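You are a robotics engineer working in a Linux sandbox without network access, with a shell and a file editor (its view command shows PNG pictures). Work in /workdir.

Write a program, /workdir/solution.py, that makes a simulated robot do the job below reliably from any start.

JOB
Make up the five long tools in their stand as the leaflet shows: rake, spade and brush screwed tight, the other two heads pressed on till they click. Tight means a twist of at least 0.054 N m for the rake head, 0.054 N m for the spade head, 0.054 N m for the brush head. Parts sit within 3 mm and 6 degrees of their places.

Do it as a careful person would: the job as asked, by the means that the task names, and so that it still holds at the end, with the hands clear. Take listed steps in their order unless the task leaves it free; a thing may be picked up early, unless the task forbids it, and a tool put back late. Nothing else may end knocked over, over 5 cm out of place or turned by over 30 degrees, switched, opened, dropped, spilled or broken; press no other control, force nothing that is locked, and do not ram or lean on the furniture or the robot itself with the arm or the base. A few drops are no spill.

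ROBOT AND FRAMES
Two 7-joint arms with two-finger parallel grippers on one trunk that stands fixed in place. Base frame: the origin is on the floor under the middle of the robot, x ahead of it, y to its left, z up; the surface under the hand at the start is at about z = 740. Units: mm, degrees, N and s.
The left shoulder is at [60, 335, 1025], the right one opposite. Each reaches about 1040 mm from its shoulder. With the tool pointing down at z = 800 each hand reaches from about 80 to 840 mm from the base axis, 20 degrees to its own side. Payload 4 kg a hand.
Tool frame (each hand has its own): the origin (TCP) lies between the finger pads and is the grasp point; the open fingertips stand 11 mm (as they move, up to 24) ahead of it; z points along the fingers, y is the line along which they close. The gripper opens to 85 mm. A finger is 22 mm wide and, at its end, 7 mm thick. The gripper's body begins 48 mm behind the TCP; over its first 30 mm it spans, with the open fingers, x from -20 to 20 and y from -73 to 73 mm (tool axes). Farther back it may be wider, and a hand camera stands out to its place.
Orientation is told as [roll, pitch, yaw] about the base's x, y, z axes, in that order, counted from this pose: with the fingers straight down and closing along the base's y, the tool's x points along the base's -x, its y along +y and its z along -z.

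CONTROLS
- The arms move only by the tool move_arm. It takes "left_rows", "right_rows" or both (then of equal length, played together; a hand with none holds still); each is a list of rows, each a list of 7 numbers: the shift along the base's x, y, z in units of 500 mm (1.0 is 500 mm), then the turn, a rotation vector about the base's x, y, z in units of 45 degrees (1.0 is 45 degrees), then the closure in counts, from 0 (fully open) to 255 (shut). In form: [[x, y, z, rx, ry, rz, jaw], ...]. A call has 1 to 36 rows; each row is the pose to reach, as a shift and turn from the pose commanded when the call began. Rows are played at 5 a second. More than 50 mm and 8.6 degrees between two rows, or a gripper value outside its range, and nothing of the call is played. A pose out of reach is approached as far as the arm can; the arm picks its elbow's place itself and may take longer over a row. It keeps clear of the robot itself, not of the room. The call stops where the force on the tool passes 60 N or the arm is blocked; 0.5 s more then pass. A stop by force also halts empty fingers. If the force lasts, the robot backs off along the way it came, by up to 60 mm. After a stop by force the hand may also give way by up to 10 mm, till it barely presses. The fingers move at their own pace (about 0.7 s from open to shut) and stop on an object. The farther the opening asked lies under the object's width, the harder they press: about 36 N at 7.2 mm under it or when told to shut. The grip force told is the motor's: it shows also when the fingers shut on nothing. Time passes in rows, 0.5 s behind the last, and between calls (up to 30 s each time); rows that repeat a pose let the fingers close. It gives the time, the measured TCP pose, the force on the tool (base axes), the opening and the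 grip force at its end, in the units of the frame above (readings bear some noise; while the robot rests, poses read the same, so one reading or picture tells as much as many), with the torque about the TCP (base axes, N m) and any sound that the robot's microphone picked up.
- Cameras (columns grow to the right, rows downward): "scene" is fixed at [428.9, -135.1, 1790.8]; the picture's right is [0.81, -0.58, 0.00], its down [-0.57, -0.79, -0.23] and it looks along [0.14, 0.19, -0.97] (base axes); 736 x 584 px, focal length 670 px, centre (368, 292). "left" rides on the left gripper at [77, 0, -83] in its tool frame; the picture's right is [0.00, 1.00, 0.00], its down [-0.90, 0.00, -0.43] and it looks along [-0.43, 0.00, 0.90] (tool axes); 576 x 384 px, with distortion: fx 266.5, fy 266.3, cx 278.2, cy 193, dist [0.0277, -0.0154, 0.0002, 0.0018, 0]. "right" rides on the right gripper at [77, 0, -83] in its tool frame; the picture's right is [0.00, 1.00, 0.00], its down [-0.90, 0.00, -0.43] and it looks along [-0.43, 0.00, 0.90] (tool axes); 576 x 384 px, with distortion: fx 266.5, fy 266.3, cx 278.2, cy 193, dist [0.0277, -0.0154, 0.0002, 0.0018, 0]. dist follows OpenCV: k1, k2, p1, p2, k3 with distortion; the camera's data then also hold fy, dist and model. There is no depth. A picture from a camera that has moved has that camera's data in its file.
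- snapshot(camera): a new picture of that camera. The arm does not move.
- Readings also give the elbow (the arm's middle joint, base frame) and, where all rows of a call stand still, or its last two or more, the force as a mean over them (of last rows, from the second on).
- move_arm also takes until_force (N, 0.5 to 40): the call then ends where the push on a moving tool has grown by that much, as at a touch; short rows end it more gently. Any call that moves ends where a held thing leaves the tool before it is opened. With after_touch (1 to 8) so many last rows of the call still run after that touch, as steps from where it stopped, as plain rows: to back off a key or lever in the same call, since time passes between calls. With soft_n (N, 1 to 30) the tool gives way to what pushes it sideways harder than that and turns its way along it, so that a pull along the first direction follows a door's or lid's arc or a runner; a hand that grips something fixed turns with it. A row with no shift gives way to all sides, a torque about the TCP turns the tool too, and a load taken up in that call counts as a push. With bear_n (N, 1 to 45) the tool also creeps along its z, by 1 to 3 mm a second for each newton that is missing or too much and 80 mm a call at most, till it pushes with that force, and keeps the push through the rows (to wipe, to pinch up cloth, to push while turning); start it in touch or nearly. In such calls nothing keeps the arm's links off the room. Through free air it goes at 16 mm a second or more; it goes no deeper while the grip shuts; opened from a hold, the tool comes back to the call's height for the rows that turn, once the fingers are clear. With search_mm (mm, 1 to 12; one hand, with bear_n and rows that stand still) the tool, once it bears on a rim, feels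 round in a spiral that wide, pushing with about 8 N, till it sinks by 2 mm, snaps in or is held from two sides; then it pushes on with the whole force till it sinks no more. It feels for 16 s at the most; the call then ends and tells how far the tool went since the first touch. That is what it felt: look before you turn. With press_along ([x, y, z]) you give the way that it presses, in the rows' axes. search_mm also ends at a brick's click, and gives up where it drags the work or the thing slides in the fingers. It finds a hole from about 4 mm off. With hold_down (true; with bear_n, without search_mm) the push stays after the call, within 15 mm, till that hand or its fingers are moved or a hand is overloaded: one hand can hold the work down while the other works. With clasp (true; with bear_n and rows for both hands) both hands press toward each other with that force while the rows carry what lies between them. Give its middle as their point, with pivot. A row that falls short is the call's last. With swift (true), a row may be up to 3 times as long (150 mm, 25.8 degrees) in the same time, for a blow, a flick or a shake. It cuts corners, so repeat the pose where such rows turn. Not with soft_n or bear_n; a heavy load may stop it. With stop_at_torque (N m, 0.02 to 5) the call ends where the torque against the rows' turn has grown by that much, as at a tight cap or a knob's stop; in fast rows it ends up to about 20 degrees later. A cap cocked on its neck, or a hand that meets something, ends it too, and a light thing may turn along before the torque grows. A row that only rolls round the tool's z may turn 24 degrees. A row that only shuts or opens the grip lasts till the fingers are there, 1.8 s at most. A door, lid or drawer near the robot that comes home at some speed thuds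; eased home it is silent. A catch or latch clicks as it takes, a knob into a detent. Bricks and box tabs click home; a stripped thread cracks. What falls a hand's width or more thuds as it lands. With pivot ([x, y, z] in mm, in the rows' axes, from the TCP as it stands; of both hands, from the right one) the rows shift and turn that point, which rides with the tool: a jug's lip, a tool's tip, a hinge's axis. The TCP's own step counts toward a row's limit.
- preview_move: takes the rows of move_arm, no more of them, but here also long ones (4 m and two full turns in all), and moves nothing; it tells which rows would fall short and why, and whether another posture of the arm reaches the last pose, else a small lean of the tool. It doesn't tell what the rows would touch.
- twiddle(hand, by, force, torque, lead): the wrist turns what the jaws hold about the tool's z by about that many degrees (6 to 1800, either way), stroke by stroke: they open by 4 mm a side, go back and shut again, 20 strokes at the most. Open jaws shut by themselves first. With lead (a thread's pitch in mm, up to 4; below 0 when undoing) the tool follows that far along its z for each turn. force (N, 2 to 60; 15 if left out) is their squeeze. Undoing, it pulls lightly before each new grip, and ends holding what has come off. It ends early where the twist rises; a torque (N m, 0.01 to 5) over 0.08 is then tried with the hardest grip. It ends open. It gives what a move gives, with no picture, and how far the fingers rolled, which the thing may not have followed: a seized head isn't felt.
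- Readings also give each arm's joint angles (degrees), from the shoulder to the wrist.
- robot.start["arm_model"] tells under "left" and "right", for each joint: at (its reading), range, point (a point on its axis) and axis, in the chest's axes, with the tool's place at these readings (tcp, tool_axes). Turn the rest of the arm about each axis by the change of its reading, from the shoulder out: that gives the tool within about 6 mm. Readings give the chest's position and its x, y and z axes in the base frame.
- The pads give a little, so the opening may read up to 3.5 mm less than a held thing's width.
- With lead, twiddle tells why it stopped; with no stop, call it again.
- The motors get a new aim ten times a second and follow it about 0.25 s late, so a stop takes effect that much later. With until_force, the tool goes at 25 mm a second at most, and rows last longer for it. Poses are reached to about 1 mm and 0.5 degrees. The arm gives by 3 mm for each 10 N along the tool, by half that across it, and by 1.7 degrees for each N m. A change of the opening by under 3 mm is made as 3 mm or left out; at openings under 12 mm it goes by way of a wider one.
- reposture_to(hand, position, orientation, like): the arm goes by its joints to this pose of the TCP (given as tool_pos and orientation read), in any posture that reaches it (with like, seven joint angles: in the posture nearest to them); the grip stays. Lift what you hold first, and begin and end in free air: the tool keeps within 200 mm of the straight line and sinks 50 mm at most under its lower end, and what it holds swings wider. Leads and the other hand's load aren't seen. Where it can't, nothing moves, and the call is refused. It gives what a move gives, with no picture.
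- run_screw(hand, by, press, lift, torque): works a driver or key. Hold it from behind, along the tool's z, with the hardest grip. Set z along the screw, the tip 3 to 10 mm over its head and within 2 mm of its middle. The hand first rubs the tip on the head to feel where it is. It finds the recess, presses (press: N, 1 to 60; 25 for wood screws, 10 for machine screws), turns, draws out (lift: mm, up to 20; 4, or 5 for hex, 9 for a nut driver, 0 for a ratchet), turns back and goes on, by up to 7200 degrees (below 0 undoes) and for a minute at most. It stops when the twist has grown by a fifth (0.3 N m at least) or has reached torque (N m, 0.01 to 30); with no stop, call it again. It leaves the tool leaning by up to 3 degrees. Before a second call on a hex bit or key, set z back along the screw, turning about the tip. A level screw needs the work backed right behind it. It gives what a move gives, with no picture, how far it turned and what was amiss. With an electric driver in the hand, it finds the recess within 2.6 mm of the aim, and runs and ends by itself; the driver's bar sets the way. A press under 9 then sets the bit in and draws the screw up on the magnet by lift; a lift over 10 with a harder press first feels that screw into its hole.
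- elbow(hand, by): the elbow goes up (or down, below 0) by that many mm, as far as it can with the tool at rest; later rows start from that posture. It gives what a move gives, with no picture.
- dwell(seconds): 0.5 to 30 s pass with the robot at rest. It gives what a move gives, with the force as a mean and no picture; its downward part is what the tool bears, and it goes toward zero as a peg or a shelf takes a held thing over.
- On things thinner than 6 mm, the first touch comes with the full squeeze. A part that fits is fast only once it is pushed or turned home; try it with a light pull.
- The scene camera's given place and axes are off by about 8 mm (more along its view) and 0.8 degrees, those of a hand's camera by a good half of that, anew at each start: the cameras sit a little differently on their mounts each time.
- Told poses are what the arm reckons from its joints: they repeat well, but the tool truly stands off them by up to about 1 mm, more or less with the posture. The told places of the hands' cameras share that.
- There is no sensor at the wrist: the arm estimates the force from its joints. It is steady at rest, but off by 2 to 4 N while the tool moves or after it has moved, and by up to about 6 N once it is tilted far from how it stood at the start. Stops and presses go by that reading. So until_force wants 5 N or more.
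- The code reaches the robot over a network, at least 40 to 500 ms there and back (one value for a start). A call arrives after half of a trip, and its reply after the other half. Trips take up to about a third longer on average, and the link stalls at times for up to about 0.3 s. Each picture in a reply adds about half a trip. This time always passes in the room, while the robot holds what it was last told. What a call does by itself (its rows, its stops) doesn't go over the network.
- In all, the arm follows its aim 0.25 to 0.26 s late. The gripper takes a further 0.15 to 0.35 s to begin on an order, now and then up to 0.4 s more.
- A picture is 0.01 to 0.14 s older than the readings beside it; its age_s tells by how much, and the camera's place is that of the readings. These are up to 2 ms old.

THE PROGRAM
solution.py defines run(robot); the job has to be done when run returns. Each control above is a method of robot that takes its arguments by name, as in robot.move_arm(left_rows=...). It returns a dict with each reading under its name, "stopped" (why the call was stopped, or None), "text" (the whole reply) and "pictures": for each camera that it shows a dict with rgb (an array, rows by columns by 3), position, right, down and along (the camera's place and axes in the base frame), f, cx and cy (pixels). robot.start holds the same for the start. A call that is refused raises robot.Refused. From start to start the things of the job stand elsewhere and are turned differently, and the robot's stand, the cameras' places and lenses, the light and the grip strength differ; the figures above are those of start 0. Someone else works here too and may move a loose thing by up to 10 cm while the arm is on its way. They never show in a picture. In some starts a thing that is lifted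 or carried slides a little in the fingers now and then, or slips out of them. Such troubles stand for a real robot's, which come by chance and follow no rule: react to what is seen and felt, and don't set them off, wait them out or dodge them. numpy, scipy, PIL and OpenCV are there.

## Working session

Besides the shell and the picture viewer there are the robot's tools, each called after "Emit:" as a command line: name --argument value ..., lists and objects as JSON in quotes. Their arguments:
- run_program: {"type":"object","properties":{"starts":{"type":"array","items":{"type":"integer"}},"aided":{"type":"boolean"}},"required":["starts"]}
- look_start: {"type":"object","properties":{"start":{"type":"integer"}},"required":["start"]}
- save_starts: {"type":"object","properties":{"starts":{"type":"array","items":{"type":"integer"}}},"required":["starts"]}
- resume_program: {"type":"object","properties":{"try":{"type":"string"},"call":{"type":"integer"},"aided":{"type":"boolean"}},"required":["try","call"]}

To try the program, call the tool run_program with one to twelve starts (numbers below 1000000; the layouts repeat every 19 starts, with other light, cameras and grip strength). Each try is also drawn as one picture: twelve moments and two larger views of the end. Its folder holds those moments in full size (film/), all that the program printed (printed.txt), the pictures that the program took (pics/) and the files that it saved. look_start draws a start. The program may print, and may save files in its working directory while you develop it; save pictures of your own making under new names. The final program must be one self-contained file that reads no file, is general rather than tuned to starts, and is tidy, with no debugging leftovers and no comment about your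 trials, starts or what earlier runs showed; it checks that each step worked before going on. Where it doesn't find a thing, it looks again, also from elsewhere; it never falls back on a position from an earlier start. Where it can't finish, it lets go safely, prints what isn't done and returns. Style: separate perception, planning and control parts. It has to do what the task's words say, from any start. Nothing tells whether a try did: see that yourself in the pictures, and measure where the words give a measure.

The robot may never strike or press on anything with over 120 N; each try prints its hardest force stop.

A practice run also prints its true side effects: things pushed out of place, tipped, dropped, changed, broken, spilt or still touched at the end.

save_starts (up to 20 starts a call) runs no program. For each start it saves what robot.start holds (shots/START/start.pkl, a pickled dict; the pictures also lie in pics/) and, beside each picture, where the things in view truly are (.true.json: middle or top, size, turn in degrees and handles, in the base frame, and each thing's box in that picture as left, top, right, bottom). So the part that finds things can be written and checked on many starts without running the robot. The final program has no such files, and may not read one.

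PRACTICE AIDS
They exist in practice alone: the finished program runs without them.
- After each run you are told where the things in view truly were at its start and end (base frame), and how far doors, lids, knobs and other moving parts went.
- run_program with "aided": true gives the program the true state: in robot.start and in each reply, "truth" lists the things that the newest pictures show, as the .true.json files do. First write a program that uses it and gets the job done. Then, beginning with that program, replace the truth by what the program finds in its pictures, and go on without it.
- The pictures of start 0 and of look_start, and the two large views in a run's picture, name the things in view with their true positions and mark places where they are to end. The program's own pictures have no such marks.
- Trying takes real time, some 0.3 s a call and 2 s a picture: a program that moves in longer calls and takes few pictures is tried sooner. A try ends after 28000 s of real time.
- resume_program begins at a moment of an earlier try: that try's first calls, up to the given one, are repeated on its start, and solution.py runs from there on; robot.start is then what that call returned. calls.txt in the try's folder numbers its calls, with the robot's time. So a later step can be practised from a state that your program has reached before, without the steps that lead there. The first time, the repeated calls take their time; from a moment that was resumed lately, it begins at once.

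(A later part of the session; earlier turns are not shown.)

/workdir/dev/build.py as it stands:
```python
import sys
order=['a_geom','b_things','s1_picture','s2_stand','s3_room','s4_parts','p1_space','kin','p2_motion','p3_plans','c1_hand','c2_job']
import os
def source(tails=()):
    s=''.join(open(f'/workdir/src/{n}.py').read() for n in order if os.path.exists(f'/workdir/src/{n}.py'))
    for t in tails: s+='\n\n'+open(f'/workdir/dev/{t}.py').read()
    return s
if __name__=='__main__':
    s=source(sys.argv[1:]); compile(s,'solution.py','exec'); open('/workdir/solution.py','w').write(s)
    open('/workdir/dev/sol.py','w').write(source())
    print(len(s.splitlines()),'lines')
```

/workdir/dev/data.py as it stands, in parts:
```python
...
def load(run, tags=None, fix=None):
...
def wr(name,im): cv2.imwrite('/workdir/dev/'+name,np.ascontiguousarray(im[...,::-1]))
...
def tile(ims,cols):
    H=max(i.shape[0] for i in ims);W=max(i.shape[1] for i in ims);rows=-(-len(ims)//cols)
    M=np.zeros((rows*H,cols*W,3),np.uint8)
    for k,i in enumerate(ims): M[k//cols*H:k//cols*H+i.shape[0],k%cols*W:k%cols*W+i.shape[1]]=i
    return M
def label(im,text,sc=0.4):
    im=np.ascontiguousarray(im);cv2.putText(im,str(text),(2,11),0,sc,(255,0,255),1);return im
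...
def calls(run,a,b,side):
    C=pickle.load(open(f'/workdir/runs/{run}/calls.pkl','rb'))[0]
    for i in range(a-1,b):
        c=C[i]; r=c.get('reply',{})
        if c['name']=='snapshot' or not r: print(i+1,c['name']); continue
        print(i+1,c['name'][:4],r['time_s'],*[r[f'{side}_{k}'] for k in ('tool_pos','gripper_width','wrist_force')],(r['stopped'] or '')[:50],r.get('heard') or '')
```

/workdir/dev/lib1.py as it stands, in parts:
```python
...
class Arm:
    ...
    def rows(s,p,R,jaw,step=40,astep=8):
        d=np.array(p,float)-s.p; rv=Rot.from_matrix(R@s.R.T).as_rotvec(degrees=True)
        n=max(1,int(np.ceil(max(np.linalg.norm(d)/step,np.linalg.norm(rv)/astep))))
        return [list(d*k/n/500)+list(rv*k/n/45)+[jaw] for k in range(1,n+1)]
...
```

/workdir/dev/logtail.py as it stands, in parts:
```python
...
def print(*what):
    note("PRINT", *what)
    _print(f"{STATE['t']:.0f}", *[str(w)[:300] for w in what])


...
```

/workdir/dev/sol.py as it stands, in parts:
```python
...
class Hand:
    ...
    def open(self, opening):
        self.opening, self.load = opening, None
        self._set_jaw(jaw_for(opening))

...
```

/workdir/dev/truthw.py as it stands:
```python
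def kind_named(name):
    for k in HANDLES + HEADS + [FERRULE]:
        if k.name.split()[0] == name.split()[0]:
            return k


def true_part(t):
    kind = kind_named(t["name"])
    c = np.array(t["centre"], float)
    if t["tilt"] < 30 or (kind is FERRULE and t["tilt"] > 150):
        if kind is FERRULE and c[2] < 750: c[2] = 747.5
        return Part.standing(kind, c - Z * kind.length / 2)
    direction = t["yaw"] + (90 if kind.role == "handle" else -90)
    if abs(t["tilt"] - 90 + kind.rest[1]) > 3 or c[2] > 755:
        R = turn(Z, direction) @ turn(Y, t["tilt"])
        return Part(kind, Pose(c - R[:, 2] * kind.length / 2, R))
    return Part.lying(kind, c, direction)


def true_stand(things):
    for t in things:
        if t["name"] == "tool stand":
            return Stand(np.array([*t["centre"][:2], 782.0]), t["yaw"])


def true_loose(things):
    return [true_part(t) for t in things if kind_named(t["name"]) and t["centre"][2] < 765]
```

View /workdir/runs/049_start411/film.png

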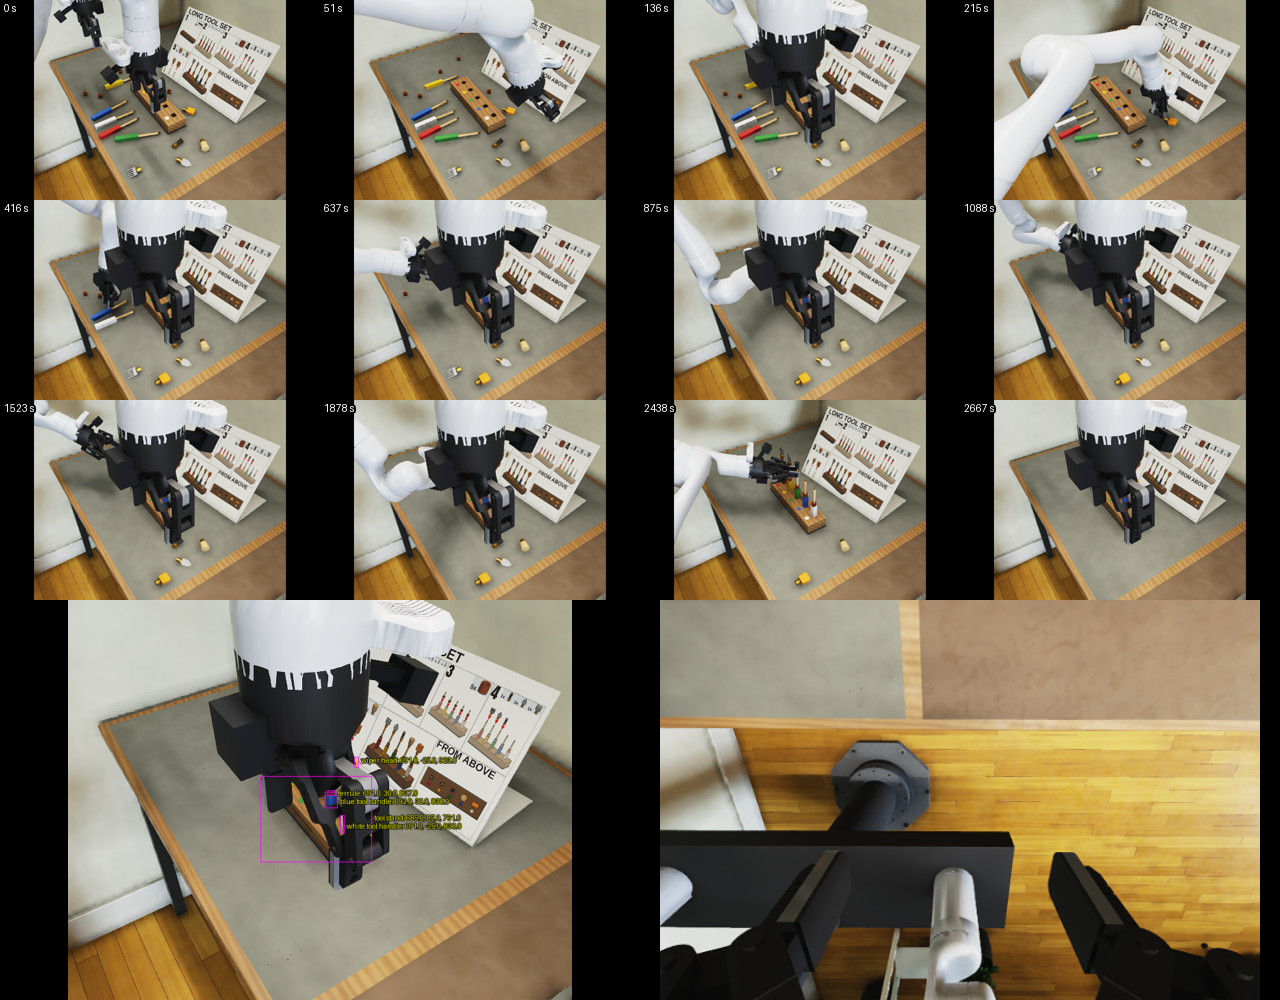

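```bash
cd /workdir/runs; for r in 041 042 043 044 047 048 049; do echo $r tight: $(cat ${r}_*/printed.txt | grep -c "did not get tight") stopped: $(cat ${r}_*/printed.txt | grep -c "stopped on its way") where: $(cat ${r}_*/printed.txt | grep -c "did not get where"); done
python - <<'E'
import re
for s in (401,402,405,411,400):
    L=[l.split() for l in open(f'/workdir/runs/049_start{s}/calls.txt')]
    t=[float(l[1]) for l in L]; out=[]
    for i,l in enumerate(L):
        c={'reposture_to':'R','dwell':'d','snapshot':'S','move_arm':'m'}[l[3]]
        out.append(c)
    s_=''.join(out)
    print(s)
    for m in re.finditer(r'(?:m+dmd){2,}m*',s_):
        print('   ',m.start()+1,m.end(),t[m.start()],t[m.end()-1],m.group().count('dmd'),m.group()[:70])
E
```

```text
041 tight: 0 stopped: 1 where: 0
042 tight: 0 stopped: 2 where: 0
043 tight: 0 stopped: 0 where: 0
044 tight: 1 stopped: 4 where: 0
047 tight: 0 stopped: 2 where: 1
048 tight: 0 stopped: 6 where: 2
049 tight: 4 stopped: 3 where: 1
401
    441 548 903.5 1225.7 18 mmmmmdmdmmmmmdmdmmmmmdmdmmdmdmmmmmdmdmmmmmdmdmmdmdmmdmdmmdmdmmdmdmmdmd
    613 632 1387.7 1433.6 3 mmmmmdmdmmdmdmmdmdmm
    687 748 1560.3 1768.4 7 mmmmmdmdmmmmmmmdmdmmmmmmmmdmdmmmmmmmdmdmmmmmmmmdmdmmdmdmmdmdmm
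    798 929 1876.2 2240.1 21 mmmmmdmdmmmmmmmdmdmmmmmmmmdmdmmmmmmmdmdmmmmmmmmdmdmmdmdmmdmdmmdmdmmdmd
402
    452 558 691.8 972.1 18 mmmmmdmdmmmmmdmdmmmmmdmdmmdmdmmmmmdmdmmmmmdmdmmdmdmmdmdmmdmdmmdmdmmdmd
    610 674 1063.1 1197.9 12 mmmmmdmdmmdmdmmdmdmmdmdmmdmdmmdmdmmdmdmmdmdmmdmdmmdmdmmdmdmmdmdmm
    726 794 1289.9 1492.0 8 mmmmmdmdmmmmmmmmdmdmmmmmmmmdmdmmmmmmmmdmdmmmmmmmmdmdmmdmdmmdmdmmdmdmm
    847 923 1586.2 1796.6 10 mmmmmdmdmmmmmmmdmdmmmmmmmmdmdmmmmmmmdmdmmmmmmmmdmdmmdmdmmdmdmmdmdmmdmd
405
    490 596 828.2 1119.0 18 mmmmmdmdmmmmmdmdmmmmmdmdmmdmdmmmmmdmdmmmmmdmdmmdmdmmdmdmmdmdmmdmdmmdmd
    647 706 1210.6 1336.3 11 mmmmmdmdmmdmdmmdmdmmdmdmmdmdmmdmdmmdmdmmdmdmmdmdmmdmdmmdmdmm
    757 849 1423.2 1659.6 12 mmmmmdmdmmmmmmmmmdmdmmdmdmmmmmmmmmdmdmmdmdmmmmmmmmmdmdmmdmdmmmmmmmmmdm
    902 963 1748.3 1938.5 7 mmmmmdmdmmmmmmmdmdmmmmmmmmdmdmmmmmmmdmdmmmmmmmmdmdmmdmdmmdmdmm
411
    477 583 869.6 1173.0 18 mmmmmdmdmmmmmdmdmmmmmdmdmmdmdmmmmmdmdmmmmmdmdmmdmdmmdmdmmdmdmmdmdmmdmd
    839 893 1749.2 1869.6 10 mmmmmdmdmmdmdmmdmdmmdmdmmdmdmmdmdmmdmdmmdmdmmdmdmmdmdmm
    940 1001 1958.4 2159.4 7 mmmmmdmdmmmmmmmdmdmmmmmmmmdmdmmmmmmmdmdmmmmmmmmdmdmmdmdmmdmdmm
    1050 1111 2256.1 2451.8 7 mmmmmdmdmmmmmmmdmdmmmmmmmmdmdmmmmmmmdmdmmmmmmmmdmdmmdmdmmdmdmm
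400
    415 476 802.3 1008.4 9 mmmmmdmdmmmmmdmdmmmmmdmdmmdmdmmmmmdmdmmmmmdmdmmdmdmmdmdmmdmdmm
    527 588 1112.6 1318.4 7 mmmmmdmdmmmmmmmdmdmmmmmmmmdmdmmmmmmmdmdmmmmmmmmdmdmmdmdmmdmdmm
    639 710 1422.3 1645.8 9 mmmmmdmdmmmmmmmdmdmmmmmmmmdmdmmmmmmmdmdmmmmmmmmdmdmmdmdmmdmdmmdmdmmdmd
```

```bash
cd /workdir/dev; cat logtail.py; cat tr.sh; cat mkres.py
```

```text
import pickle, sys, time, traceback, json
LOG, CALLS, STATE, SNAPS = [], [], {"t": 0.0}, []
_T0 = time.process_time()
_TRACE = open("trace.txt", "w")
_print = print


def note(*what):
    _print(f"[{STATE['t']:.0f}s c{len(CALLS)} p{len(LOG)}]", *what, file=_TRACE, flush=True)


def print(*what):
    note("PRINT", *what)
    _print(f"{STATE['t']:.0f}", *[str(w)[:300] for w in what])


def dump(part):
    return None if part is None else (part.kind.name, part.pose.p, part.pose.R)


class Spy:
    def __init__(self, robot):
        self.robot, self.start, self.Refused = robot, robot.start, robot.Refused

    def __getattr__(self, name):
        def call(**k):
            try:
                reply = getattr(self.robot, name)(**k)
            except self.Refused as e:
                CALLS.append(dict(name=name, args=k, refused=str(e)))
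                note("   refused", name, str(e)[:200])
                raise
            STATE["t"], STATE["reply"] = reply.get("time_s", STATE["t"]), reply
            CALLS.append(dict(name=name, args=k, reply={a: b for a, b in reply.items() if a not in ("pictures", "truth")}))
            if reply.get("heard"): note("   heard", reply["heard"])
            if reply.get("stopped") and "until_force" not in k: note("   STOPPED", name, reply["stopped"])
            return reply
        return call


_picture0 = Hand.picture


def _picture(self):
    pic = _picture0(self)
    reply = STATE["reply"]
    data = reply["pictures"][self.side]
    pic.truth = reply.get("truth", [])
    names = [f.name for f in traceback.extract_stack()[:-1] if not f.name.startswith("<") and f.name not in ("look", "looks", "g")]
    f, w = sys._getframe(1), STATE["job"].world
    LOG.append(dict(tag=names[-1], side=self.side, data={k: v for k, v in data.items() if k != "rgb"}, p=self.pose.p - self.fix[6:], R=self.pose.R,
                    width=self.width, truth=pic.truth, fix=self.fix, load=dump(self.load), task=STATE.get("task"), call=len(CALLS),
                    part=dump(f.f_locals.get("part")) if isinstance(f.f_locals.get("part"), Part) else None,
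                    loose=[dump(p) for p in w.loose], fitted=set(w.fitted),
                    stand=None if w.stand is None else (w.stand.top, w.stand.yaw), limits=(w.front, w.wall, w.border, w.leaflet)))
    return pic


Hand.picture = _picture


def snap():
    job = STATE["job"]; w = job.world
    SNAPS.append(dict(call=len(CALLS), loose=[dump(p) for p in w.loose], fitted=set(w.fitted), stand=(w.stand.top, w.stand.yaw),
                      limits=(w.front, w.wall, w.border, w.leaflet), done=[(k.name, s) for k, s in job.done], busy=job.busy and job.busy.side,
                      hands={h.side: dict(jaw=h.jaw, opening=h.opening, fix=h.fix) for h in job.hands}))


def traced(cls, name, show=lambda *a: "", after=None):
    f = getattr(cls, name)
    def g(self, *a, **k):
        if name == "make_up": STATE["task"] = (a[0].name, a[1]); snap()
        if show: note(name, show(*a), f"cpu {time.process_time() - _T0:.0f}" if name in ("make_up", "take_stock", "clear_the_way") else "")
        r = f(self, *a, **k)
        if after: note("  ", name, "->", after(self, r, *a))
        return r
    setattr(cls, name, g)


def nearest(part, truth):
    ts = [t for t in truth if t["name"].split()[0] == part.kind.name.split()[0]]
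    if not ts: return "no truth"
    t = min(ts, key=lambda t: np.linalg.norm(t["centre"] - part.middle))
    return f"err {(part.middle - t['centre']).round(1)} tilt {t['tilt']}"


def yaw_of(kind, truth):
    ts = {t["name"].split()[0]: t for t in truth}
    return f"yaw {wrap(2 * (ts[kind.name]['yaw'] - ts['tool']['yaw'])) / 2:.0f}" if kind.name in ts and "tool" in ts and kind.role == "head" else ""


def seen_by(name, show):
    f = globals()[name]
    def g(*a, **k):
        r = f(*a, **k)
        note("    ", name, show(r, *a))
        return r
    globals()[name] = g


def stand_err(stand, truth):
    ts = [t for t in truth if t["name"] == "tool stand"]
    return "none" if stand is None else "" if not ts else f"err {(stand.top[:2] - ts[0]['centre'][:2]).round(1)} z {stand.top[2]:.1f} yaw {wrap(stand.yaw - ts[0]['yaw']):.1f}"


seen_by("refit_loose", lambda r, pic, w, part: f"q {r[0]:.2f} moved {(r[1].middle - part.middle).round(1)} {nearest(r[1], pic.truth)}")
seen_by("refit_held", lambda r, pic, held: f"q {r[0]:.2f} moved {(r[1].pose.p - held.pose.p).round(1)} {np.linalg.norm(held.pose.way_to(r[1].pose)[1]):.1f}deg w {pic.opening} {nearest(r[1].carried_to(pic.tool), pic.truth)}")
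seen_by("refit_stand", lambda r, pics, w: stand_err(r, [t for pic in pics for t in pic.truth]))
seen_by("refit_seated", lambda r, pic, w, kind, slot: f"q {r[0]:.2f} h {r[1].height:.1f} f {r[1].facing:.1f} true {nearest(w.stand.seated(kind, slot), pic.truth)} {yaw_of(kind, pic.truth)}")
seen_by("calibrate", lambda r, pics, stand: "none" if r is None else f"{len(pics)} pics fix {r[0].round(1)} {stand_err(r[1], pics[-1].truth)}")
seen_by("find_limits", lambda w, *a: f"front {w.front} wall {w.wall} border {w.border} leaflet {w.leaflet[0].round()} {w.leaflet[1:]}")
seen_by("find_parts", lambda r, pics, w, wanted, fallen: f"{len(r)}/{len(wanted)} " + " ".join(
    f"{p.kind.name[:3]}:{q:.2f}" + ("" if min([np.linalg.norm(p.middle - t['centre']) for pic in pics for t in pic.truth if t['name'][:3] == p.kind.name[:3]] or [0]) < 8 else "(WRONG)") for q, p in r))
traced(Job, "make_up", lambda kind, slot: f"{kind.name} {slot}")
traced(Job, "fit", lambda hand, kind, slot: f"{kind.name} {slot}")
traced(Job, "pick", lambda part, hand, grasp, *a: f"{part.kind.name} {part.middle.round()} {hand.side} {np.round(list(vars(grasp.style).values())).tolist()}")
for _name in ("put_down", "square_up", "reach_round", "screw", "press", "survey", "take_stock", "clear_the_way", "finish"):
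    traced(Job, _name)
traced(Hand, "sink", None, lambda h, r, depth, force, *a: f"of {depth:.1f} at {force} N: tcp {h.pose.p.round(1)} f {h.force} w {h.width}"
       + ("" if h.load is None else f" base z {h.load.carried_to(h.pose).pose.p[2]:.1f}"))
_twist0 = Hand.twist_about


def _twist(self, axis):
    t = _twist0(self, axis)
    if self.jaw < 250:
        job = STATE["job"]; k = HEADS[STATE["task"][1]]; note("twist", k.name, job.turned[k], round(STATE["twist"] - t, 3))
    STATE["twist"] = t
    return t


Hand.twist_about = _twist
_swing0 = Hand.swing


def _swing(self, q):
    ok = _swing0(self, q)
    if ok and np.abs(self.q - q).max() > 15: note("   other posture", self.side, self.q.round(), q.round())
    return ok


Hand.swing = _swing
_init0 = Job.__init__


def _init(self, robot):
    STATE["job"] = self
    _init0(self, robot)


Job.__init__ = _init
_run0 = run


def run(robot):
    try:
        _run0(Spy(robot))
    except Exception:
        _print(traceback.format_exc()[-1500:])
    finally:
        print(f"end, cpu {time.process_time() - _T0:.0f}, {len(LOG)} pictures")
        pickle.dump(LOG, open("log.pkl", "wb"))
        pickle.dump((CALLS, SNAPS, robot.start.get("arm_model")), open("calls.pkl", "wb"))
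#!/bin/bash
# tr.sh run from to [width]
sed -e 's/\[ */[/g; s/  */ /g' /workdir/runs/$1/trace.txt | awk -v a=$2 -v b=$3 '{t=substr($1,2)+0; if (t>=a && t<=b) print}' | cut -c1-${4:-170}
# mkres.py run:kindname[:n] ... -> tail res.py; prints the calls to resume at
import sys,pickle,base64,zlib
out=[]
for a in sys.argv[1:]:
    run,name,*n=a.split(':'); n=int(n[0]) if n else 0
    C,S,arm=pickle.load(open(f'/workdir/runs/{run}/calls.pkl','rb'))
    lines=[l for l in open(f'/workdir/runs/{run}/trace.txt') if '] make_up' in l]
    idx=[i for i,l in enumerate(lines) if f'make_up {name}' in l][n]
    s=S[idx]; c=s['call']
    while C[c-1]['name']=='snapshot': c-=1
    r=C[c-1]['reply']
    refused=sum('refused' in x for x in C[:c])
    c-=refused; print(run,name,"call",c,'refused before',refused,open(f'/workdir/runs/{run}/calls.txt').read().splitlines()[c-1],r['time_s'])
    out.append((r['left_joint angles']+r['right_joint angles'],s,arm))
blob=base64.b64encode(zlib.compress(pickle.dumps(out))).decode()
open('res.py','w').write(f'''import base64, zlib
RES = pickle.loads(zlib.decompress(base64.b64decode("{blob}")))
def undump(d):
    return None if d is None else Part([k for k in HANDLES+HEADS+[FERRULE] if k.name==d[0]][0], Pose(d[1], d[2]))
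def _survey(self):
    e = STATE["snap"]
    self.world = World(*e["limits"], stand=Stand(*e["stand"]), loose=[undump(d) for d in e["loose"]], fitted=set(e["fitted"]))
    self.done = {{(k, s) for panel in LEAFLET for k, s in panel if (k.name, s) in e["done"]}}
    self.begun = set(self.done); self.fastened = {{k for k, _ in self.done if k.role == "head"}}
    for h in self.hands:
        d = e["hands"][h.side]; h.jaw, h.opening = d["jaw"], d["opening"]; h.correct(d["fix"])
        if e["busy"] == h.side: self.busy = h
Job.survey = _survey
Job.clear_the_way = lambda self: None
_run1 = run
def run(robot):
    q = np.array(robot.start["left_joint angles"] + robot.start["right_joint angles"])
    _, STATE["snap"], arm = min(RES, key=lambda r: np.abs(q - r[0]).sum())
    robot.start["arm_model"] = robot.start.get("arm_model") or arm
    _run1(robot)
''')
```

```bash
cd /workdir/runs; for r in 047_* 048_*; do for k in rake; do echo -n "$r $k: "; grep "twist $k" $r/trace.txt | awk '{printf "%s:%s ", int($(NF-1)), $NF}' | cut -c1-230; echo; done; done | grep -v '^$'
```

```text
047_start300 rake: 80:-0.014 400:-0.009 720:-0.02 800:-0.06 1120:-0.008 1440:0.06 1520:-0.03 1600:0.063 1680:0.059 1760:0.389 
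047_start301 rake: 60:-0.002 360:0.005 420:0.073 720:0.002 780:0.013 1080:-0.103 1140:-0.011 1440:0.01 1500:-0.321 1560:0.27 1620:0.19 1680:0.562 
047_start302 rake: 60:0.001 360:-0.02 420:-0.008 720:-0.002 780:-0.01 1080:0.025 1140:0.063 1440:0.263 1500:0.186 1560:0.153 1620:0.184 
047_start303 rake: 50:-0.117 400:-0.036 750:0.037 1100:0.093 1450:0.251 1500:0.315 1550:-0.036 1600:0.292 1650:0.376 
047_start304 rake: 60:0.002 360:0.004 420:-0.004 720:0.019 780:-0.136 1080:0.241 1140:-0.016 1440:0.015 1500:0.175 1560:0.29 1620:0.167 
047_start305 rake: 50:0.002 400:0.078 750:0.134 1100:0.013 1450:-0.006 1500:0.072 1550:0.067 1600:0.043 1650:0.033 1700:0.148 1750:0.036 1800:0.055 1850:0.054 1900:0.095 
047_start306 rake: 80:0.008 400:-0.011 720:-0.019 800:-0.012 1120:-0.032 1440:0.049 1520:-0.003 1600:0.243 1680:0.282 1760:0.617 
047_start307 rake: 80:0.007 400:0.003 720:0.001 800:0.011 1120:-0.023 1440:0.14 1520:0.077 1600:0.102 1680:0.12 
047_start308 rake: 80:0.02 400:0.029 720:-0.033 800:0.003 1120:-0.033 1440:0.052 1520:0.147 1600:0.156 1680:0.166 
047_start309 rake: 50:-0.012 400:0.02 750:-0.011 1100:0.011 1450:-0.019 1500:0.193 1550:-0.004 1600:0.147 1650:0.101 1700:0.106 
047_start310 rake: 80:0.001 400:0.029 720:-0.012 800:-0.019 1120:0.031 1440:0.186 1520:0.289 1600:0.101 1680:0.216 
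047_start311 rake: 65:0.009 390:0.01 780:0.019 1105:0.094 1495:0.29 1560:0.247 1625:0.485 
048_start312 rake: 35:-0.0 385:0.017 735:0.309 1085:-0.024 1470:-0.088 1505:0.096 1540:-0.03 1575:-0.093 1610:0.506 1645:0.443 1680:0.257 
048_start313 rake: 70:0.181 420:0.012 770:-0.011 1120:0.013 1470:0.272 1540:0.104 1610:0.137 
048_start314 rake: 80:0.006 400:-0.017 720:-0.001 800:-0.0 1120:-0.005 1440:-0.144 1520:0.001 1600:0.482 1680:0.101 1760:0.273 
048_start315 rake: 80:-0.008 400:0.023 720:0.031 800:0.016 1120:-0.033 1440:0.067 1520:0.145 1600:0.158 1680:0.237 
048_start316 rake: 45:0.01 360:0.01 405:-0.001 720:0.006 765:0.01 1080:0.003 1125:0.018 1440:0.031 1485:0.133 1530:0.066 1575:0.098 
048_start317 rake: 65:0.005 390:0.061 780:0.094 1105:0.012 1495:0.133 1560:0.029 1625:0.083 1690:0.221 1755:0.053 1820:0.041 1885:0.316 1950:0.091 2015:-0.07 2080:0.162 2145:0.176 
048_start318 rake: 55:-0.001 385:0.012 770:-0.066 1100:0.013 1485:0.191 1540:0.192 1595:0.194 
048_start319 rake: 80:0.151 400:0.009 720:0.128 800:0.104 1120:0.002 1440:0.054 1520:0.106 1600:0.096 1680:0.051 1760:0.02 1840:0.045 1920:0.049 2000:-0.004 2080:0.01 2160:0.438 2240:0.307 2320:0.092 
048_start320 rake: 60:0.104 360:0.028 420:0.001 720:-0.032 780:-0.011 1080:0.179 1140:-0.168 1440:-0.006 1500:0.161 1560:0.292 1620:0.162 
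048_start321 rake: 80:0.002 400:0.118 720:0.145 800:0.013 1120:0.053 1440:0.156 1520:0.065 1600:0.005 1680:0.113 1760:-0.004 1840:0.247 1920:0.094 2000:0.099 
048_start322 rake: 50:-0.026 400:-0.013 750:-0.01 1100:0.001 1450:0.107 1500:0.109 1550:0.08 
048_start323 rake: 60:-0.013 360:-0.097 420:0.01 720:-0.176 780:-0.077 1080:-0.013 1140:-0.022 1440:0.004 1500:0.032 1560:-0.087 1620:0.097 1680:0.33 1740:-0.005 1800:0.034 1860:0.255 1920:0.386 1980:0.04 2040:0.179 2100:0.107 
```

```bash
cd /workdir/dev; python build.py logtail
```

```text
2477 lines
```

Emit:
run_program --starts '[411,402]' --aided true

```text
start 411: the program ran to its end; ended at 1979 s after 944 calls; force stops 0; side effects: none; picture: runs/050_start411/film.png
truly, at the start (base frame, mm): tool stand middle [686.0, 85.0, 761.0], turned -91.0 degrees; red tool handle middle [516.0, 56.0, 748.0], turned -87.0 degrees; ferrule middle [478.0, 301.0, 747.0], turned -82.0 degrees; yellow tool handle middle [643.0, 290.0, 748.0], turned -92.0 degrees; ferrule middle [668.0, 361.0, 747.0], turned -54.0 degrees; green tool handle middle [550.0, -14.0, 748.0], turned -111.0 degrees; ferrule middle [773.0, 124.0, 747.0], turned 155.0 degrees; blue tool handle middle [527.0, 158.0, 748.0], turned -83.0 degrees; ferrule middle [523.0, 255.0, 747.0], turned 95.0 degrees; white tool handle middle [521.0, 102.0, 748.0], turned -91.0 degrees; ferrule middle [787.0, 406.0, 747.0], turned 110.0 degrees; rake head middle [473.0, -129.0, 745.0], turned -103.0 degrees; spade head middle [621.0, -185.0, 745.0], turned 35.0 degrees; brush head middle [645.0, -114.0, 747.0], turned 104.0 degrees; tamper head middle [715.0, -167.0, 751.0], turned 65.0 degrees; wiper head middle [772.0, -10.0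, 748.0], turned 34.0 degrees
truly, at the end (base frame, mm): tool stand middle [685.0, 85.0, 761.0], turned -91.0 degrees; ferrule middle [692.0, 30.0, 837.0], turned -99.0 degrees; yellow tool handle middle [695.0, 140.0, 830.0], turned -93.0 degrees; ferrule middle [695.0, 141.0, 837.0], turned -85.0 degrees; green tool handle middle [694.0, 85.0, 830.0], turned -93.0 degrees; blue tool handle middle [692.0, 30.0, 830.0], turned -91.0 degrees; white tool handle middle [691.0, -25.0, 830.0], turned -91.0 degrees; ferrule middle [690.0, -24.0, 837.0], turned 50.0 degrees; spade head middle [695.0, 140.0, 926.0], turned 90.0 degrees; brush head middle [694.0, 85.0, 920.0], turned 175.0 degrees; tamper head middle [693.0, 30.0, 921.0], turned 178.0 degrees; wiper head middle [691.0, -25.0, 923.0], turned 89.0 degrees
538 Setback: the fingers did not get the ferrule as they should.
1979 All five tools are made up.
1979 end, cpu 33, 95 pictures

start 402: the program ran to its end; ended at 1588 s after 839 calls; force stops 0; side effects: none; picture: runs/050_start402/film.png
truly, at the start (base frame, mm): tool stand middle [659.0, 61.0, 761.0], turned -101.0 degrees; red tool handle middle [493.0, 50.0, 748.0], turned -80.0 degrees; ferrule middle [559.0, 241.0, 747.0], turned 118.0 degrees; yellow tool handle middle [487.0, 191.0, 748.0], turned -96.0 degrees; ferrule middle [619.0, 311.0, 747.0], turned 87.0 degrees; green tool handle middle [492.0, -16.0, 748.0], turned -91.0 degrees; ferrule middle [526.0, 419.0, 747.0], turned -45.0 degrees; blue tool handle middle [481.0, 148.0, 748.0], turned -92.0 degrees; ferrule middle [455.0, 365.0, 747.0], turned 161.0 degrees; white tool handle middle [466.0, 101.0, 748.0], turned -93.0 degrees; ferrule middle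 [560.0, 286.0, 747.0], turned -10.0 degrees; rake head middle [545.0, -148.0, 745.0], turned 50.0 degrees; spade head middle [701.0, -166.0, 745.0], turned -72.0 degrees; brush head middle [702.0, -254.0, 747.0], turned -170.0 degrees; tamper head middle [473.0, -87.0, 751.0], turned 103.0 degrees; wiper head middle [628.0, -201.0, 748.0], turned 31.0 degrees
truly, at the end (base frame, mm): tool stand middle [659.0, 61.0, 761.0], turned -101.0 degrees; red tool handle middle [688.0, 167.0, 830.0], turned -101.0 degrees; ferrule middle [688.0, 168.0, 837.0], turned 108.0 degrees; yellow tool handle middle [677.0, 113.0, 830.0], turned -103.0 degrees; ferrule middle [677.0, 114.0, 837.0], turned 45.0 degrees; green tool handle middle [667.0, 59.0, 830.0], turned -103.0 degrees; ferrule middle [644.0, -48.0, 837.0], turned -87.0 degrees; blue tool handle middle [656.0, 6.0, 830.0], turned -101.0 degrees; ferrule middle [655.0, 5.0, 837.0], turned 119.0 degrees; white tool handle middle [645.0, -49.0, 830.0], turned -101.0 degrees; ferrule middle [666.0, 60.0, 837.0], turned -36.0 degrees; rake head middle [688.0, 167.0, 922.0], turned 79.0 degrees; spade head middle [677.0, 113.0, 926.0], turned 81.0 degrees; brush head middle [667.0, 59.0, 920.0], turned 157.0 degrees; tamper head middle [656.0, 6.0, 921.0], turned 178.0 degrees; wiper head middle [645.0, -49.0, 923.0], turned 77.0 degrees
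1588 All five tools are made up.
1588 end, cpu 28, 87 pictures
```

```bash
cd /workdir/runs; for r in 050_*; do for k in rake spade brush; do echo -n "$r $k: "; grep "twist $k" $r/trace.txt | awk '{printf "%s:%s ", int($(NF-1)), $NF}' | cut -c1-260; echo; done; done | grep -v '^$'
cd ../dev; cat > t94.py <<'E'
import pickle,glob,numpy as np,sys
from sol import *
def strokes(run):
    C,S,arm=pickle.load(open(run+'/calls.pkl','rb')); C=[c for c in C if 'reply' in c]
    out=[]
    for i in range(1,len(C)-2):
        if [c['name'] for c in C[i-1:i+3]]==['move_arm','dwell','move_arm','dwell']:
            a=C[i-1]['args']; side='left' if 'left_rows' in a else 'right'; rows=a[side+'_rows']
            b=C[i+1]['args'].get(side+'_rows')
            if b and len(b)==1 and rows[-1][6]==255 and abs(rows[-1][5])>0.5 and b[0][6]<255:
                out.append((i,side,rows[-1][5]*45,C[i-1]['reply'],C[i]['reply'],C[i+1]['reply'],C[i+2]['reply']))
    return out
if __name__=='__main__':
  for run in sys.argv[1:]:
    for i,side,ang,m,d1,o,d2 in strokes('/workdir/runs/'+run):
        if ang>-75: continue
        f=lambda r:(np.array(r[side+'_wrist_force']).round(1).tolist(),r[side+'_torque'][2])
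        print(i,side,round(ang),f(m),f(d1),f(d2),d1[side+'_gripper_width'],d1[side+'_grasp_force'])
    print(np.round(d1[side+'_joint angles']))
E
python t94.py 048_start319 050_start402
```

```text
050_start402 rake: 80:-0.021 400:-0.007 720:0.004 800:-0.011 1120:-0.003 1440:0.038 1520:-0.001 1600:0.171 1680:0.054 1760:0.107 
050_start402 spade: 50:-0.141 400:-0.001 750:0.031 1100:0.022 1450:-0.175 1500:0.089 1550:0.183 1600:0.385 
050_start402 brush: 55:0.008 385:0.011 770:0.053 1100:0.031 1485:0.086 1540:0.318 1595:0.093 
050_start411 rake: 45:0.124 360:0.041 405:0.026 720:-0.001 765:0.002 1080:-0.031 1125:0.024 1440:0.28 1485:0.046 1530:0.161 1575:0.159 1620:-0.027 1665:0.196 1710:0.349 
050_start411 spade: 55:0.024 385:0.011 770:0.027 1100:-0.021 1485:0.381 1540:0.333 1595:0.322 
050_start411 brush: 55:-0.029 385:0.007 770:-0.015 1100:0.006 1485:0.115 1540:0.027 1595:0.252 1650:0.027 1705:0.413 1760:0.254 1815:0.115 
554 left -80 ([-2.4, -3.1, -0.4], 0.4) ([-2.5, -3.0, -0.6], 0.4) ([-2.2, -0.9, -1.3], 0.27) 13.6 27.6
562 left -80 ([-2.8, -2.4, 0.5], 0.63) ([-3.0, -2.4, -0.2], 0.65) ([-3.1, -2.3, -0.3], 0.64) 13.6 27.3
570 left -80 ([-2.6, -1.8, 0.0], 0.47) ([-2.7, -1.6, -0.5], 0.5) ([-2.0, -0.5, -0.7], 0.39) 13.6 27.5
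575 left -80 ([-2.4, -1.7, 0.2], 0.37) ([-2.5, -1.6, -0.4], 0.37) ([-2.0, -2.0, -0.3], 0.27) 14.1 28.1
583 left -80 ([-1.0, -3.1, -1.5], 0.24) ([-1.3, -3.0, -1.6], 0.24) ([-1.1, -3.0, -1.6], 0.24) 13.6 27.7
591 left -80 ([-2.8, -2.8, 0.5], 0.57) ([-2.9, -2.7, -0.2], 0.57) ([-2.6, -2.7, -0.2], 0.52) 14.1 27.9
596 left -80 ([-2.0, -3.0, 0.3], 0.53) ([-2.1, -2.9, -0.3], 0.53) ([-2.3, -1.7, -1.2], 0.43) 13.6 27.7
601 left -80 ([-3.0, -1.5, 0.1], 0.55) ([-3.1, -1.6, 0.1], 0.53) ([-2.1, -1.4, -0.2], 0.45) 13.6 27.8
606 left -80 ([-1.9, -1.8, -0.1], 0.55) ([-2.1, -1.7, -0.1], 0.56) ([-2.3, -1.2, -0.1], 0.51) 13.6 27.6
611 left -80 ([-1.8, -1.5, -0.7], 0.37) ([-2.0, -1.5, -1.1], 0.37) ([-1.4, -1.4, -1.9], 0.36) 13.6 28.0
616 left -80 ([-2.7, -2.6, -0.9], 0.49) ([-3.0, -2.5, -0.9], 0.48) ([-2.2, -2.0, -2.0], 0.45) 13.6 27.7
621 left -80 ([-2.7, -0.7, 0.3], 0.33) ([-2.8, -0.7, -0.2], 0.34) ([-2.2, -0.6, -0.2], 0.3) 13.6 27.5
626 left -80 ([-1.6, -2.7, -0.5], 0.38) ([-1.8, -2.6, -0.5], 0.37) ([-1.5, -2.4, -0.9], 0.38) 13.6 27.5
631 left -80 ([-2.0, -1.7, -1.2], 0.41) ([-2.1, -1.6, -1.3], 0.4) ([-1.9, -0.7, -1.0], 0.4) 13.6 27.9
636 left -80 ([-2.7, -1.6, -0.2], 0.41) ([-2.7, -1.4, -0.2], 0.43) ([-0.5, -0.5, -1.1], 0.03) 13.6 27.5
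641 left -80 ([-2.5, -2.2, -0.5], 0.69) ([-2.6, -2.1, -0.9], 0.65) ([-2.1, -0.7, -0.9], 0.36) 13.6 27.6
646 left -80 ([-2.4, -1.7, -0.7], 0.26) ([-2.5, -1.7, -1.0], 0.27) ([-1.7, -1.6, -1.0], 0.19) 13.6 27.9
[ 47.  78. -17.  42. -85. -92.  61.]
430 left -80 ([-0.4, -1.2, -0.4], 0.01) ([-0.5, -1.0, -0.7], 0.0) ([-0.3, -1.5, -0.5], 0.02) 13.7 24.8
438 left -80 ([-0.2, -2.8, 0.7], 0.04) ([-0.2, -2.7, 0.8], 0.05) ([-0.2, -2.3, 0.8], 0.06) 13.7 25.0
446 left -80 ([-0.1, -2.3, 0.1], -0.03) ([-0.3, -2.1, 0.0], -0.02) ([-0.2, -1.8, 0.1], -0.02) 13.7 24.6
451 left -80 ([0.7, -0.4, 0.5], -0.15) ([0.7, -0.5, 0.4], -0.15) ([0.6, -0.5, 0.3], -0.14) 14.0 24.5
459 left -80 ([-0.3, -2.1, 0.7], 0.16) ([-0.2, -2.0, 0.8], 0.15) ([-0.4, -2.0, 0.8], 0.15) 13.7 24.7
467 left -80 ([-1.4, -0.5, 1.7], 0.12) ([-1.4, -0.4, 1.3], 0.12) ([-1.6, -0.3, 1.4], 0.08) 13.7 24.1
472 left -80 ([0.0, -1.5, 0.4], 0.12) ([0.0, -1.6, 0.5], 0.12) ([-0.9, -1.4, -0.2], 0.11) 13.7 24.6
477 left -80 ([-0.2, -2.3, 0.1], 0.24) ([-0.4, -2.2, 0.2], 0.23) ([-0.7, -1.5, 0.5], 0.06) 13.7 25.1
482 left -80 ([-0.6, -1.0, 1.6], 0.24) ([-0.6, -0.8, 1.5], 0.23) ([-0.9, -1.0, 1.5], 0.17) 14.0 24.8
487 left -80 ([-1.2, -1.2, 1.0], 0.14) ([-1.2, -1.1, 1.1], 0.12) ([-0.3, -0.5, 0.4], 0.03) 13.7 24.8
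[ 55.  76. -11.  46. -93. -93.  57.]
```

```bash
cd /workdir/dev; cat v1.py | head -50; grep -n "def refit_seated" -B22 -A40 ../src/s4_parts.py
```

```text
from data import *
def get(run,idx):
    L=pickle.load(open(f'/workdir/runs/{run}/log.pkl','rb'))
    files=[f for f in sorted(glob.glob(f'/workdir/runs/{run}/pics/*.png'),key=lambda f:int(os.path.basename(f).split('_')[0])) if not os.path.basename(f).startswith('000')]
    out=[]
    for i in idx:
        e=L[i]; rgb=cv2.imread(files[i])[...,::-1]
        p=Picture(dict(e['data'],rgb=rgb),Pose(e['p'],e['R']),e['width'],np.r_[e['fix'],0,0,0][:9])
        p.e,p.truth,p.rgb,p.side,p.index=e,e['truth'],rgb,e['side'],i; out.append(p)
    return out
if __name__=='__main__':
    ims=[]
    for a in sys.argv[2:]:
        run,idx=a.split(':'); ims+=[label(p.rgb.copy(),f'{run} {p.index} {p.e["tag"]}') for p in get(run,map(int,idx.split(',')))]
    wr('a.png',tile(ims,int(sys.argv[1])))
250-        bodies = bodies_at(part) + [(COLOURS[part.kind.slot], part.pose.world(box(8.0, 8.0, GRIP_LENGTH, GRIP_LENGTH)))]
251-        freedoms = [slide(x), slide(z), swivel(y, 70.0), slide(y)]
252-        quality, seen = fit_part(views, part, part.at(70.0), freedoms, [10.0, 5.0, 6.0, 0.0], bodies, caution=0.01)
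253-    elif part.kind.screwed and part.kind.bladed:
254-        seen = seen.rolled(roll_of(picture, seen))
255-    if part.kind.role == "head":    # in poor light, a head counts as unmoved
256-        quality, seen = max([(quality, seen), (FAIR, part), *tipped_fits(picture, part)], key=lambda fit: fit[0])
257-    return quality, seen.held_by(picture.tool)
258-
259-
260-@dataclass(frozen=True)
261-class Seat:
262-    """How a part sits in the stand: how far above its home, and how far anticlockwise from its proper facing."""
263-    height: float
264-    facing: float
265-
266-    @staticmethod
267-    def mean(seats):
268-        doubled = sum(heading(2 * seat.facing) for seat in seats)
269-        return Seat(np.mean([seat.height for seat in seats]), bearing(doubled) / 2)
270-
271-
272:def refit_seated(picture, world, kind, slot):
273-    """(quality, seat) for a part in the stand. A blade may face any way; of two that look alike, the nearer counts."""
274-    home, views = world.stand.seated(kind, slot), [(picture, picture.grey(world.stand))]
275-    freedoms = [slide(Z), slide(unit(np.cross(Z, home.middle - picture.eye.p)))] + [swivel(Z, 12.0)] * kind.bladed
276-    fits = []
277-    for facing in range(-80, 100, 20) if kind.bladed else [0]:
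278-        quality, part = fit_part(views, home.rolled(facing), home.pose.p, freedoms, [9.0, 2.0, 2.0][:len(freedoms)], caution=0.004)
279-        fits.append((quality, Seat(part.pose.p[2] - home.pose.p[2], wrap(2 * (bearing(part.pose.R[:, 0]) - world.stand.inward)) / 2)))
280-    return max(fits, key=lambda fit: fit[0] - 0.001 * abs(fit[1].facing))
```

```bash
cd /workdir/runs/049_start411; awk '$1>=583 && $1<=845 {printf "%s%s", ($4=="snapshot"? "[S"$1"]" : substr($4,1,1)), ""}' calls.txt; echo; ls pics | wc -l; ls pics | grep png | sed -n 58,112p | tr '\n' ' '; grep -c snapshot calls.txt; awk '$1<=583' calls.txt | grep -c snapshot
```

```text
mrrrmd[S589]rd[S592]rd[S595]rrrrd[S601]rd[S604]rrd[S608]rrd[S612]rrd[S616]rrd[S620]rrrd[S625]rrrrrrrd[S634]rrd[S638]rd[S641]rd[S644]rrrrd[S650]rd[S653]rrd[S657]rd[S660]rd[S663]rrd[S667]rrrrrd[S674]rrrd[S679]rd[S682]rd[S685]rd[S688]rd[S691]rrrrd[S697]rd[S700]rrd[S704]rrd[S708]d[S710]rrrd[S715]rrrrrrrd[S724]rrd[S728]rrd[S732]rrd[S736]rd[S739]rd[S742]rrrrd[S748]rd[S751]rrd[S755]rrd[S759]d[S761]rrrd[S766]rrrrrrrd[S775]rrd[S779]rrd[S783]rrd[S787]rd[S790]rd[S793]rrrrd[S799]rd[S802]rrd[S806]rrd[S810]d[S812]rrrd[S817]rrrrrrrd[S826]rrd[S830]rrd[S834]rrd[S838]mmmmmdm
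316
230_left.png 236_left.png 250_left.png 256_left.png 267_left.png 272_left.png 286_left.png 293_left.png 303_left.png 309_left.png 322_left.png 330_left.png 337_left.png 349_left.png 365_left.png 370_left.png 378_left.png 381_left.png 396_left.png 401_left.png 408_left.png 411_left.png 425_left.png 430_left.png 437_left.png 442_left.png 455_left.png 461_left.png 471_left.png 477_left.png 491_left.png 497_left.png 504_left.png 510_left.png 517_left.png 531_left.png 650_left.png 653_left.png 656_left.png 662_right.png 666_right.png 670_right.png 674_right.png 678_right.png 682_right.png 687_right.png 696_left.png 701_left.png 704_left.png 707_left.png 713_right.png 716_right.png 720_right.png 724_right.png 727_right.png 155
65
```

```bash
cd /workdir/dev; cat > t95.py <<'E'
from data import *
run='/workdir/runs/049_start411'
files=[f for f in sorted(glob.glob(run+'/pics/*.png'),key=lambda f:int(os.path.basename(f).split('_')[0])) if not os.path.basename(f).startswith('000')]
calls=[int(l.split()[0]) for l in open(run+'/calls.txt') if 'snapshot' in l]
print(len(files),len(calls))
ims=[label(cv2.imread(files[calls.index(c)])[...,::-1].copy(),str(c)) for c in (612,616,620,704,708,710)]
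wr('a.png',tile(ims,3))
E
python t95.py
```

```text
155 155
```

View /workdir/dev/a.png

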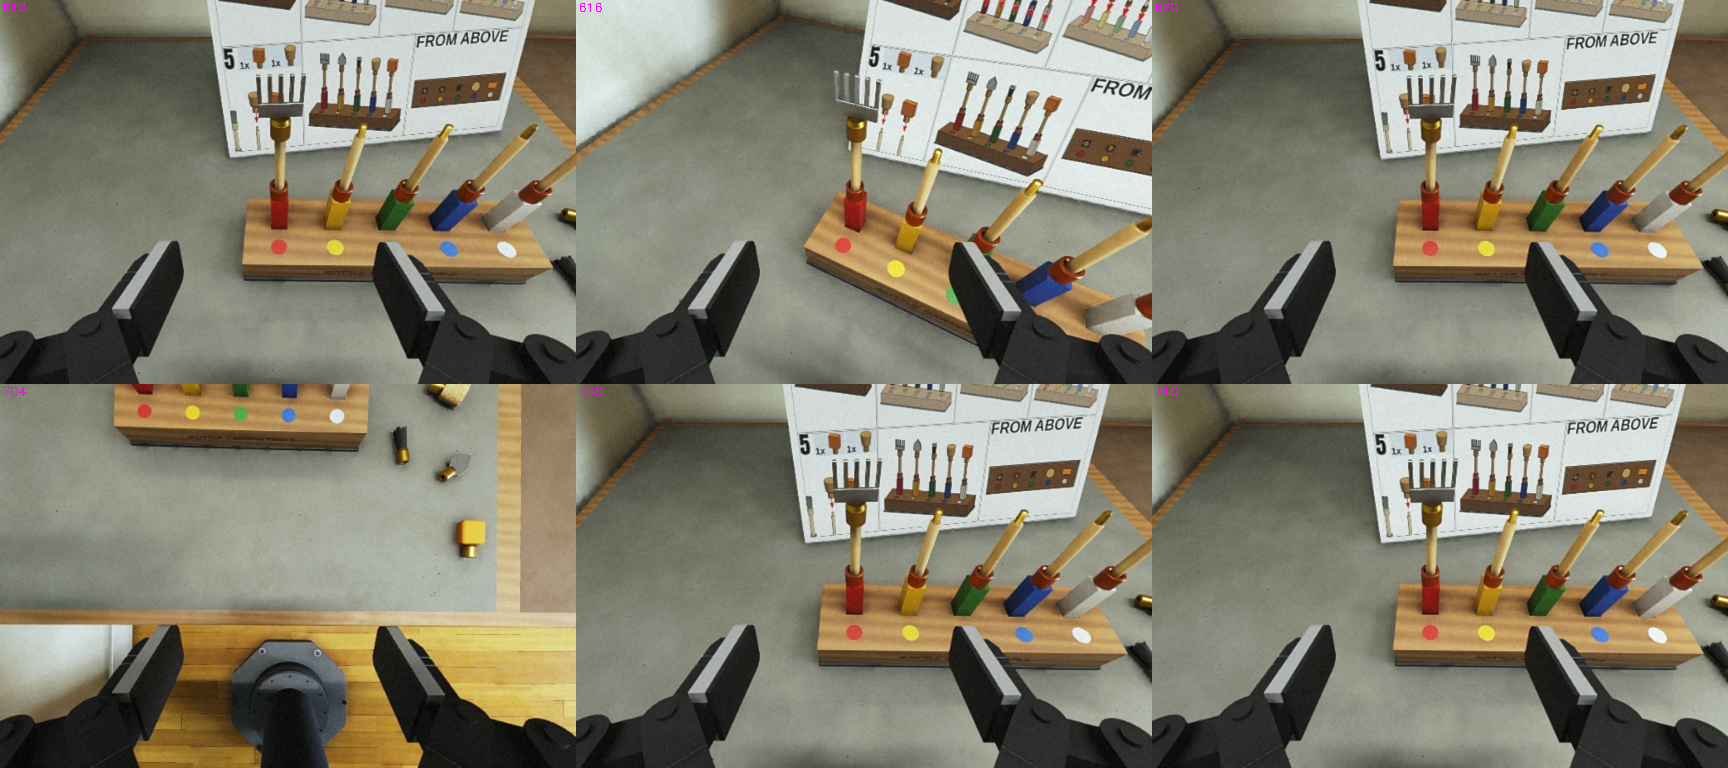

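```bash
cd /workdir/src; grep -n "def bodies_at" -B32 -A12 s4_parts.py | cut -c1-170; grep -n "def fit_part" -A42 s4_parts.py | cut -c1-170; grep -n "FAINT" s*.py | head -3
```

```text
16:def fit_part(views, part, about, freedoms, spans, bodies=None, caution=0.0):
17-    """Moves a part till its outline suits the views, which are (picture, the mat's tone) pairs. Each of the
18-    freedoms is a shift and a turn about a point, worth about 1 mm. With caution, it moves no farther than the
19-    views give cause for. Gives (quality from 0 to 1, part)."""
20-    freedoms, bodies = np.array(freedoms, float), bodies or bodies_at(part)
21-    size = min(picture.pixel_size(part.middle) for picture, _ in views)
22-    spacing = max(2.0 * size, np.ptp(np.concatenate([corners for _, corners in bodies]), axis=0).max() / 50)
23-    outlines = [Outline.of(bodies, picture.eye.p, spacing) for picture, _ in views]
24-
25-    def moves(offsets):
26-        return motion(about, *np.hsplit(offsets @ freedoms, 2))
27-
28-    def quality(offsets):
29-        good, weight = map(np.hstack, zip(*(o.match(*view, moves(offsets)) for o, view in zip(outlines, views))))
30-        return (good * weight).sum(axis=1) / np.maximum(weight.sum(axis=1), 0.5 * outlines[0].weights.sum())
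31-
32-    best = search(lambda offsets: quality(offsets) - caution * np.linalg.norm(offsets, axis=1),
33-                  spans, [np.clip(2.0 * size, 1.0, 1.5)] * len(spans), 0.2)
34-    score, nudges = float(quality(best[None])[0]), np.eye(len(spans) + 1, len(spans), -1)
35-    for _ in range(6):
36-        gaps, weight = map(np.hstack, zip(*(o.gaps(view[0], moves(best + nudges)) for o, view in zip(outlines, views))))
37-        slopes, weight = gaps[1:] - gaps[0], weight / (1 + np.square(gaps[0] / 0.6)) / (weight.sum() + 1e-6)
38-        stiffness = (slopes * weight) @ slopes.T + (caution / 5 + 1e-3) * np.eye(len(spans))
39-        best = best - np.linalg.solve(stiffness, (slopes * weight) @ gaps[0] + caution / 5 * best).clip(-1.5, 1.5)
40-    shift, twist = np.split(best @ freedoms, 2)
41-    pose = part.pose.turned(Rotation.from_rotvec(twist, degrees=True).as_matrix(), about).shifted(shift)
42-    return score, Part(part.kind, pose)
43-
44-
45-def slide(direction):
46-    return [*direction, 0.0, 0.0, 0.0]
47-
48-
49-def swivel(axis, radius):
50-    return [0.0, 0.0, 0.0, *np.degrees(axis / radius)]
51-
52-
53-def table_views(pictures, world, raised=False):
54-    """The pictures less what the tools, the leaflet and, unless a raised part is sought, the stand hide; each with
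55-    the mat's tone."""
56-    hiding = tool_corners(world) + [leaflet_points(world)] + ([] if raised else [stand_corners(world.stand)])
57-    return [(picture.behind(hiding, 3.0), picture.grey(world.stand)) for picture in pictures]
58-
s4_parts.py:7:FAINT, FAIR, CLEAR = 0.3, 0.35, 0.5  # qualities of a fit: under the first it is none, over the last it is beyond doubt
s4_parts.py:165:        if quality > FAINT:
```

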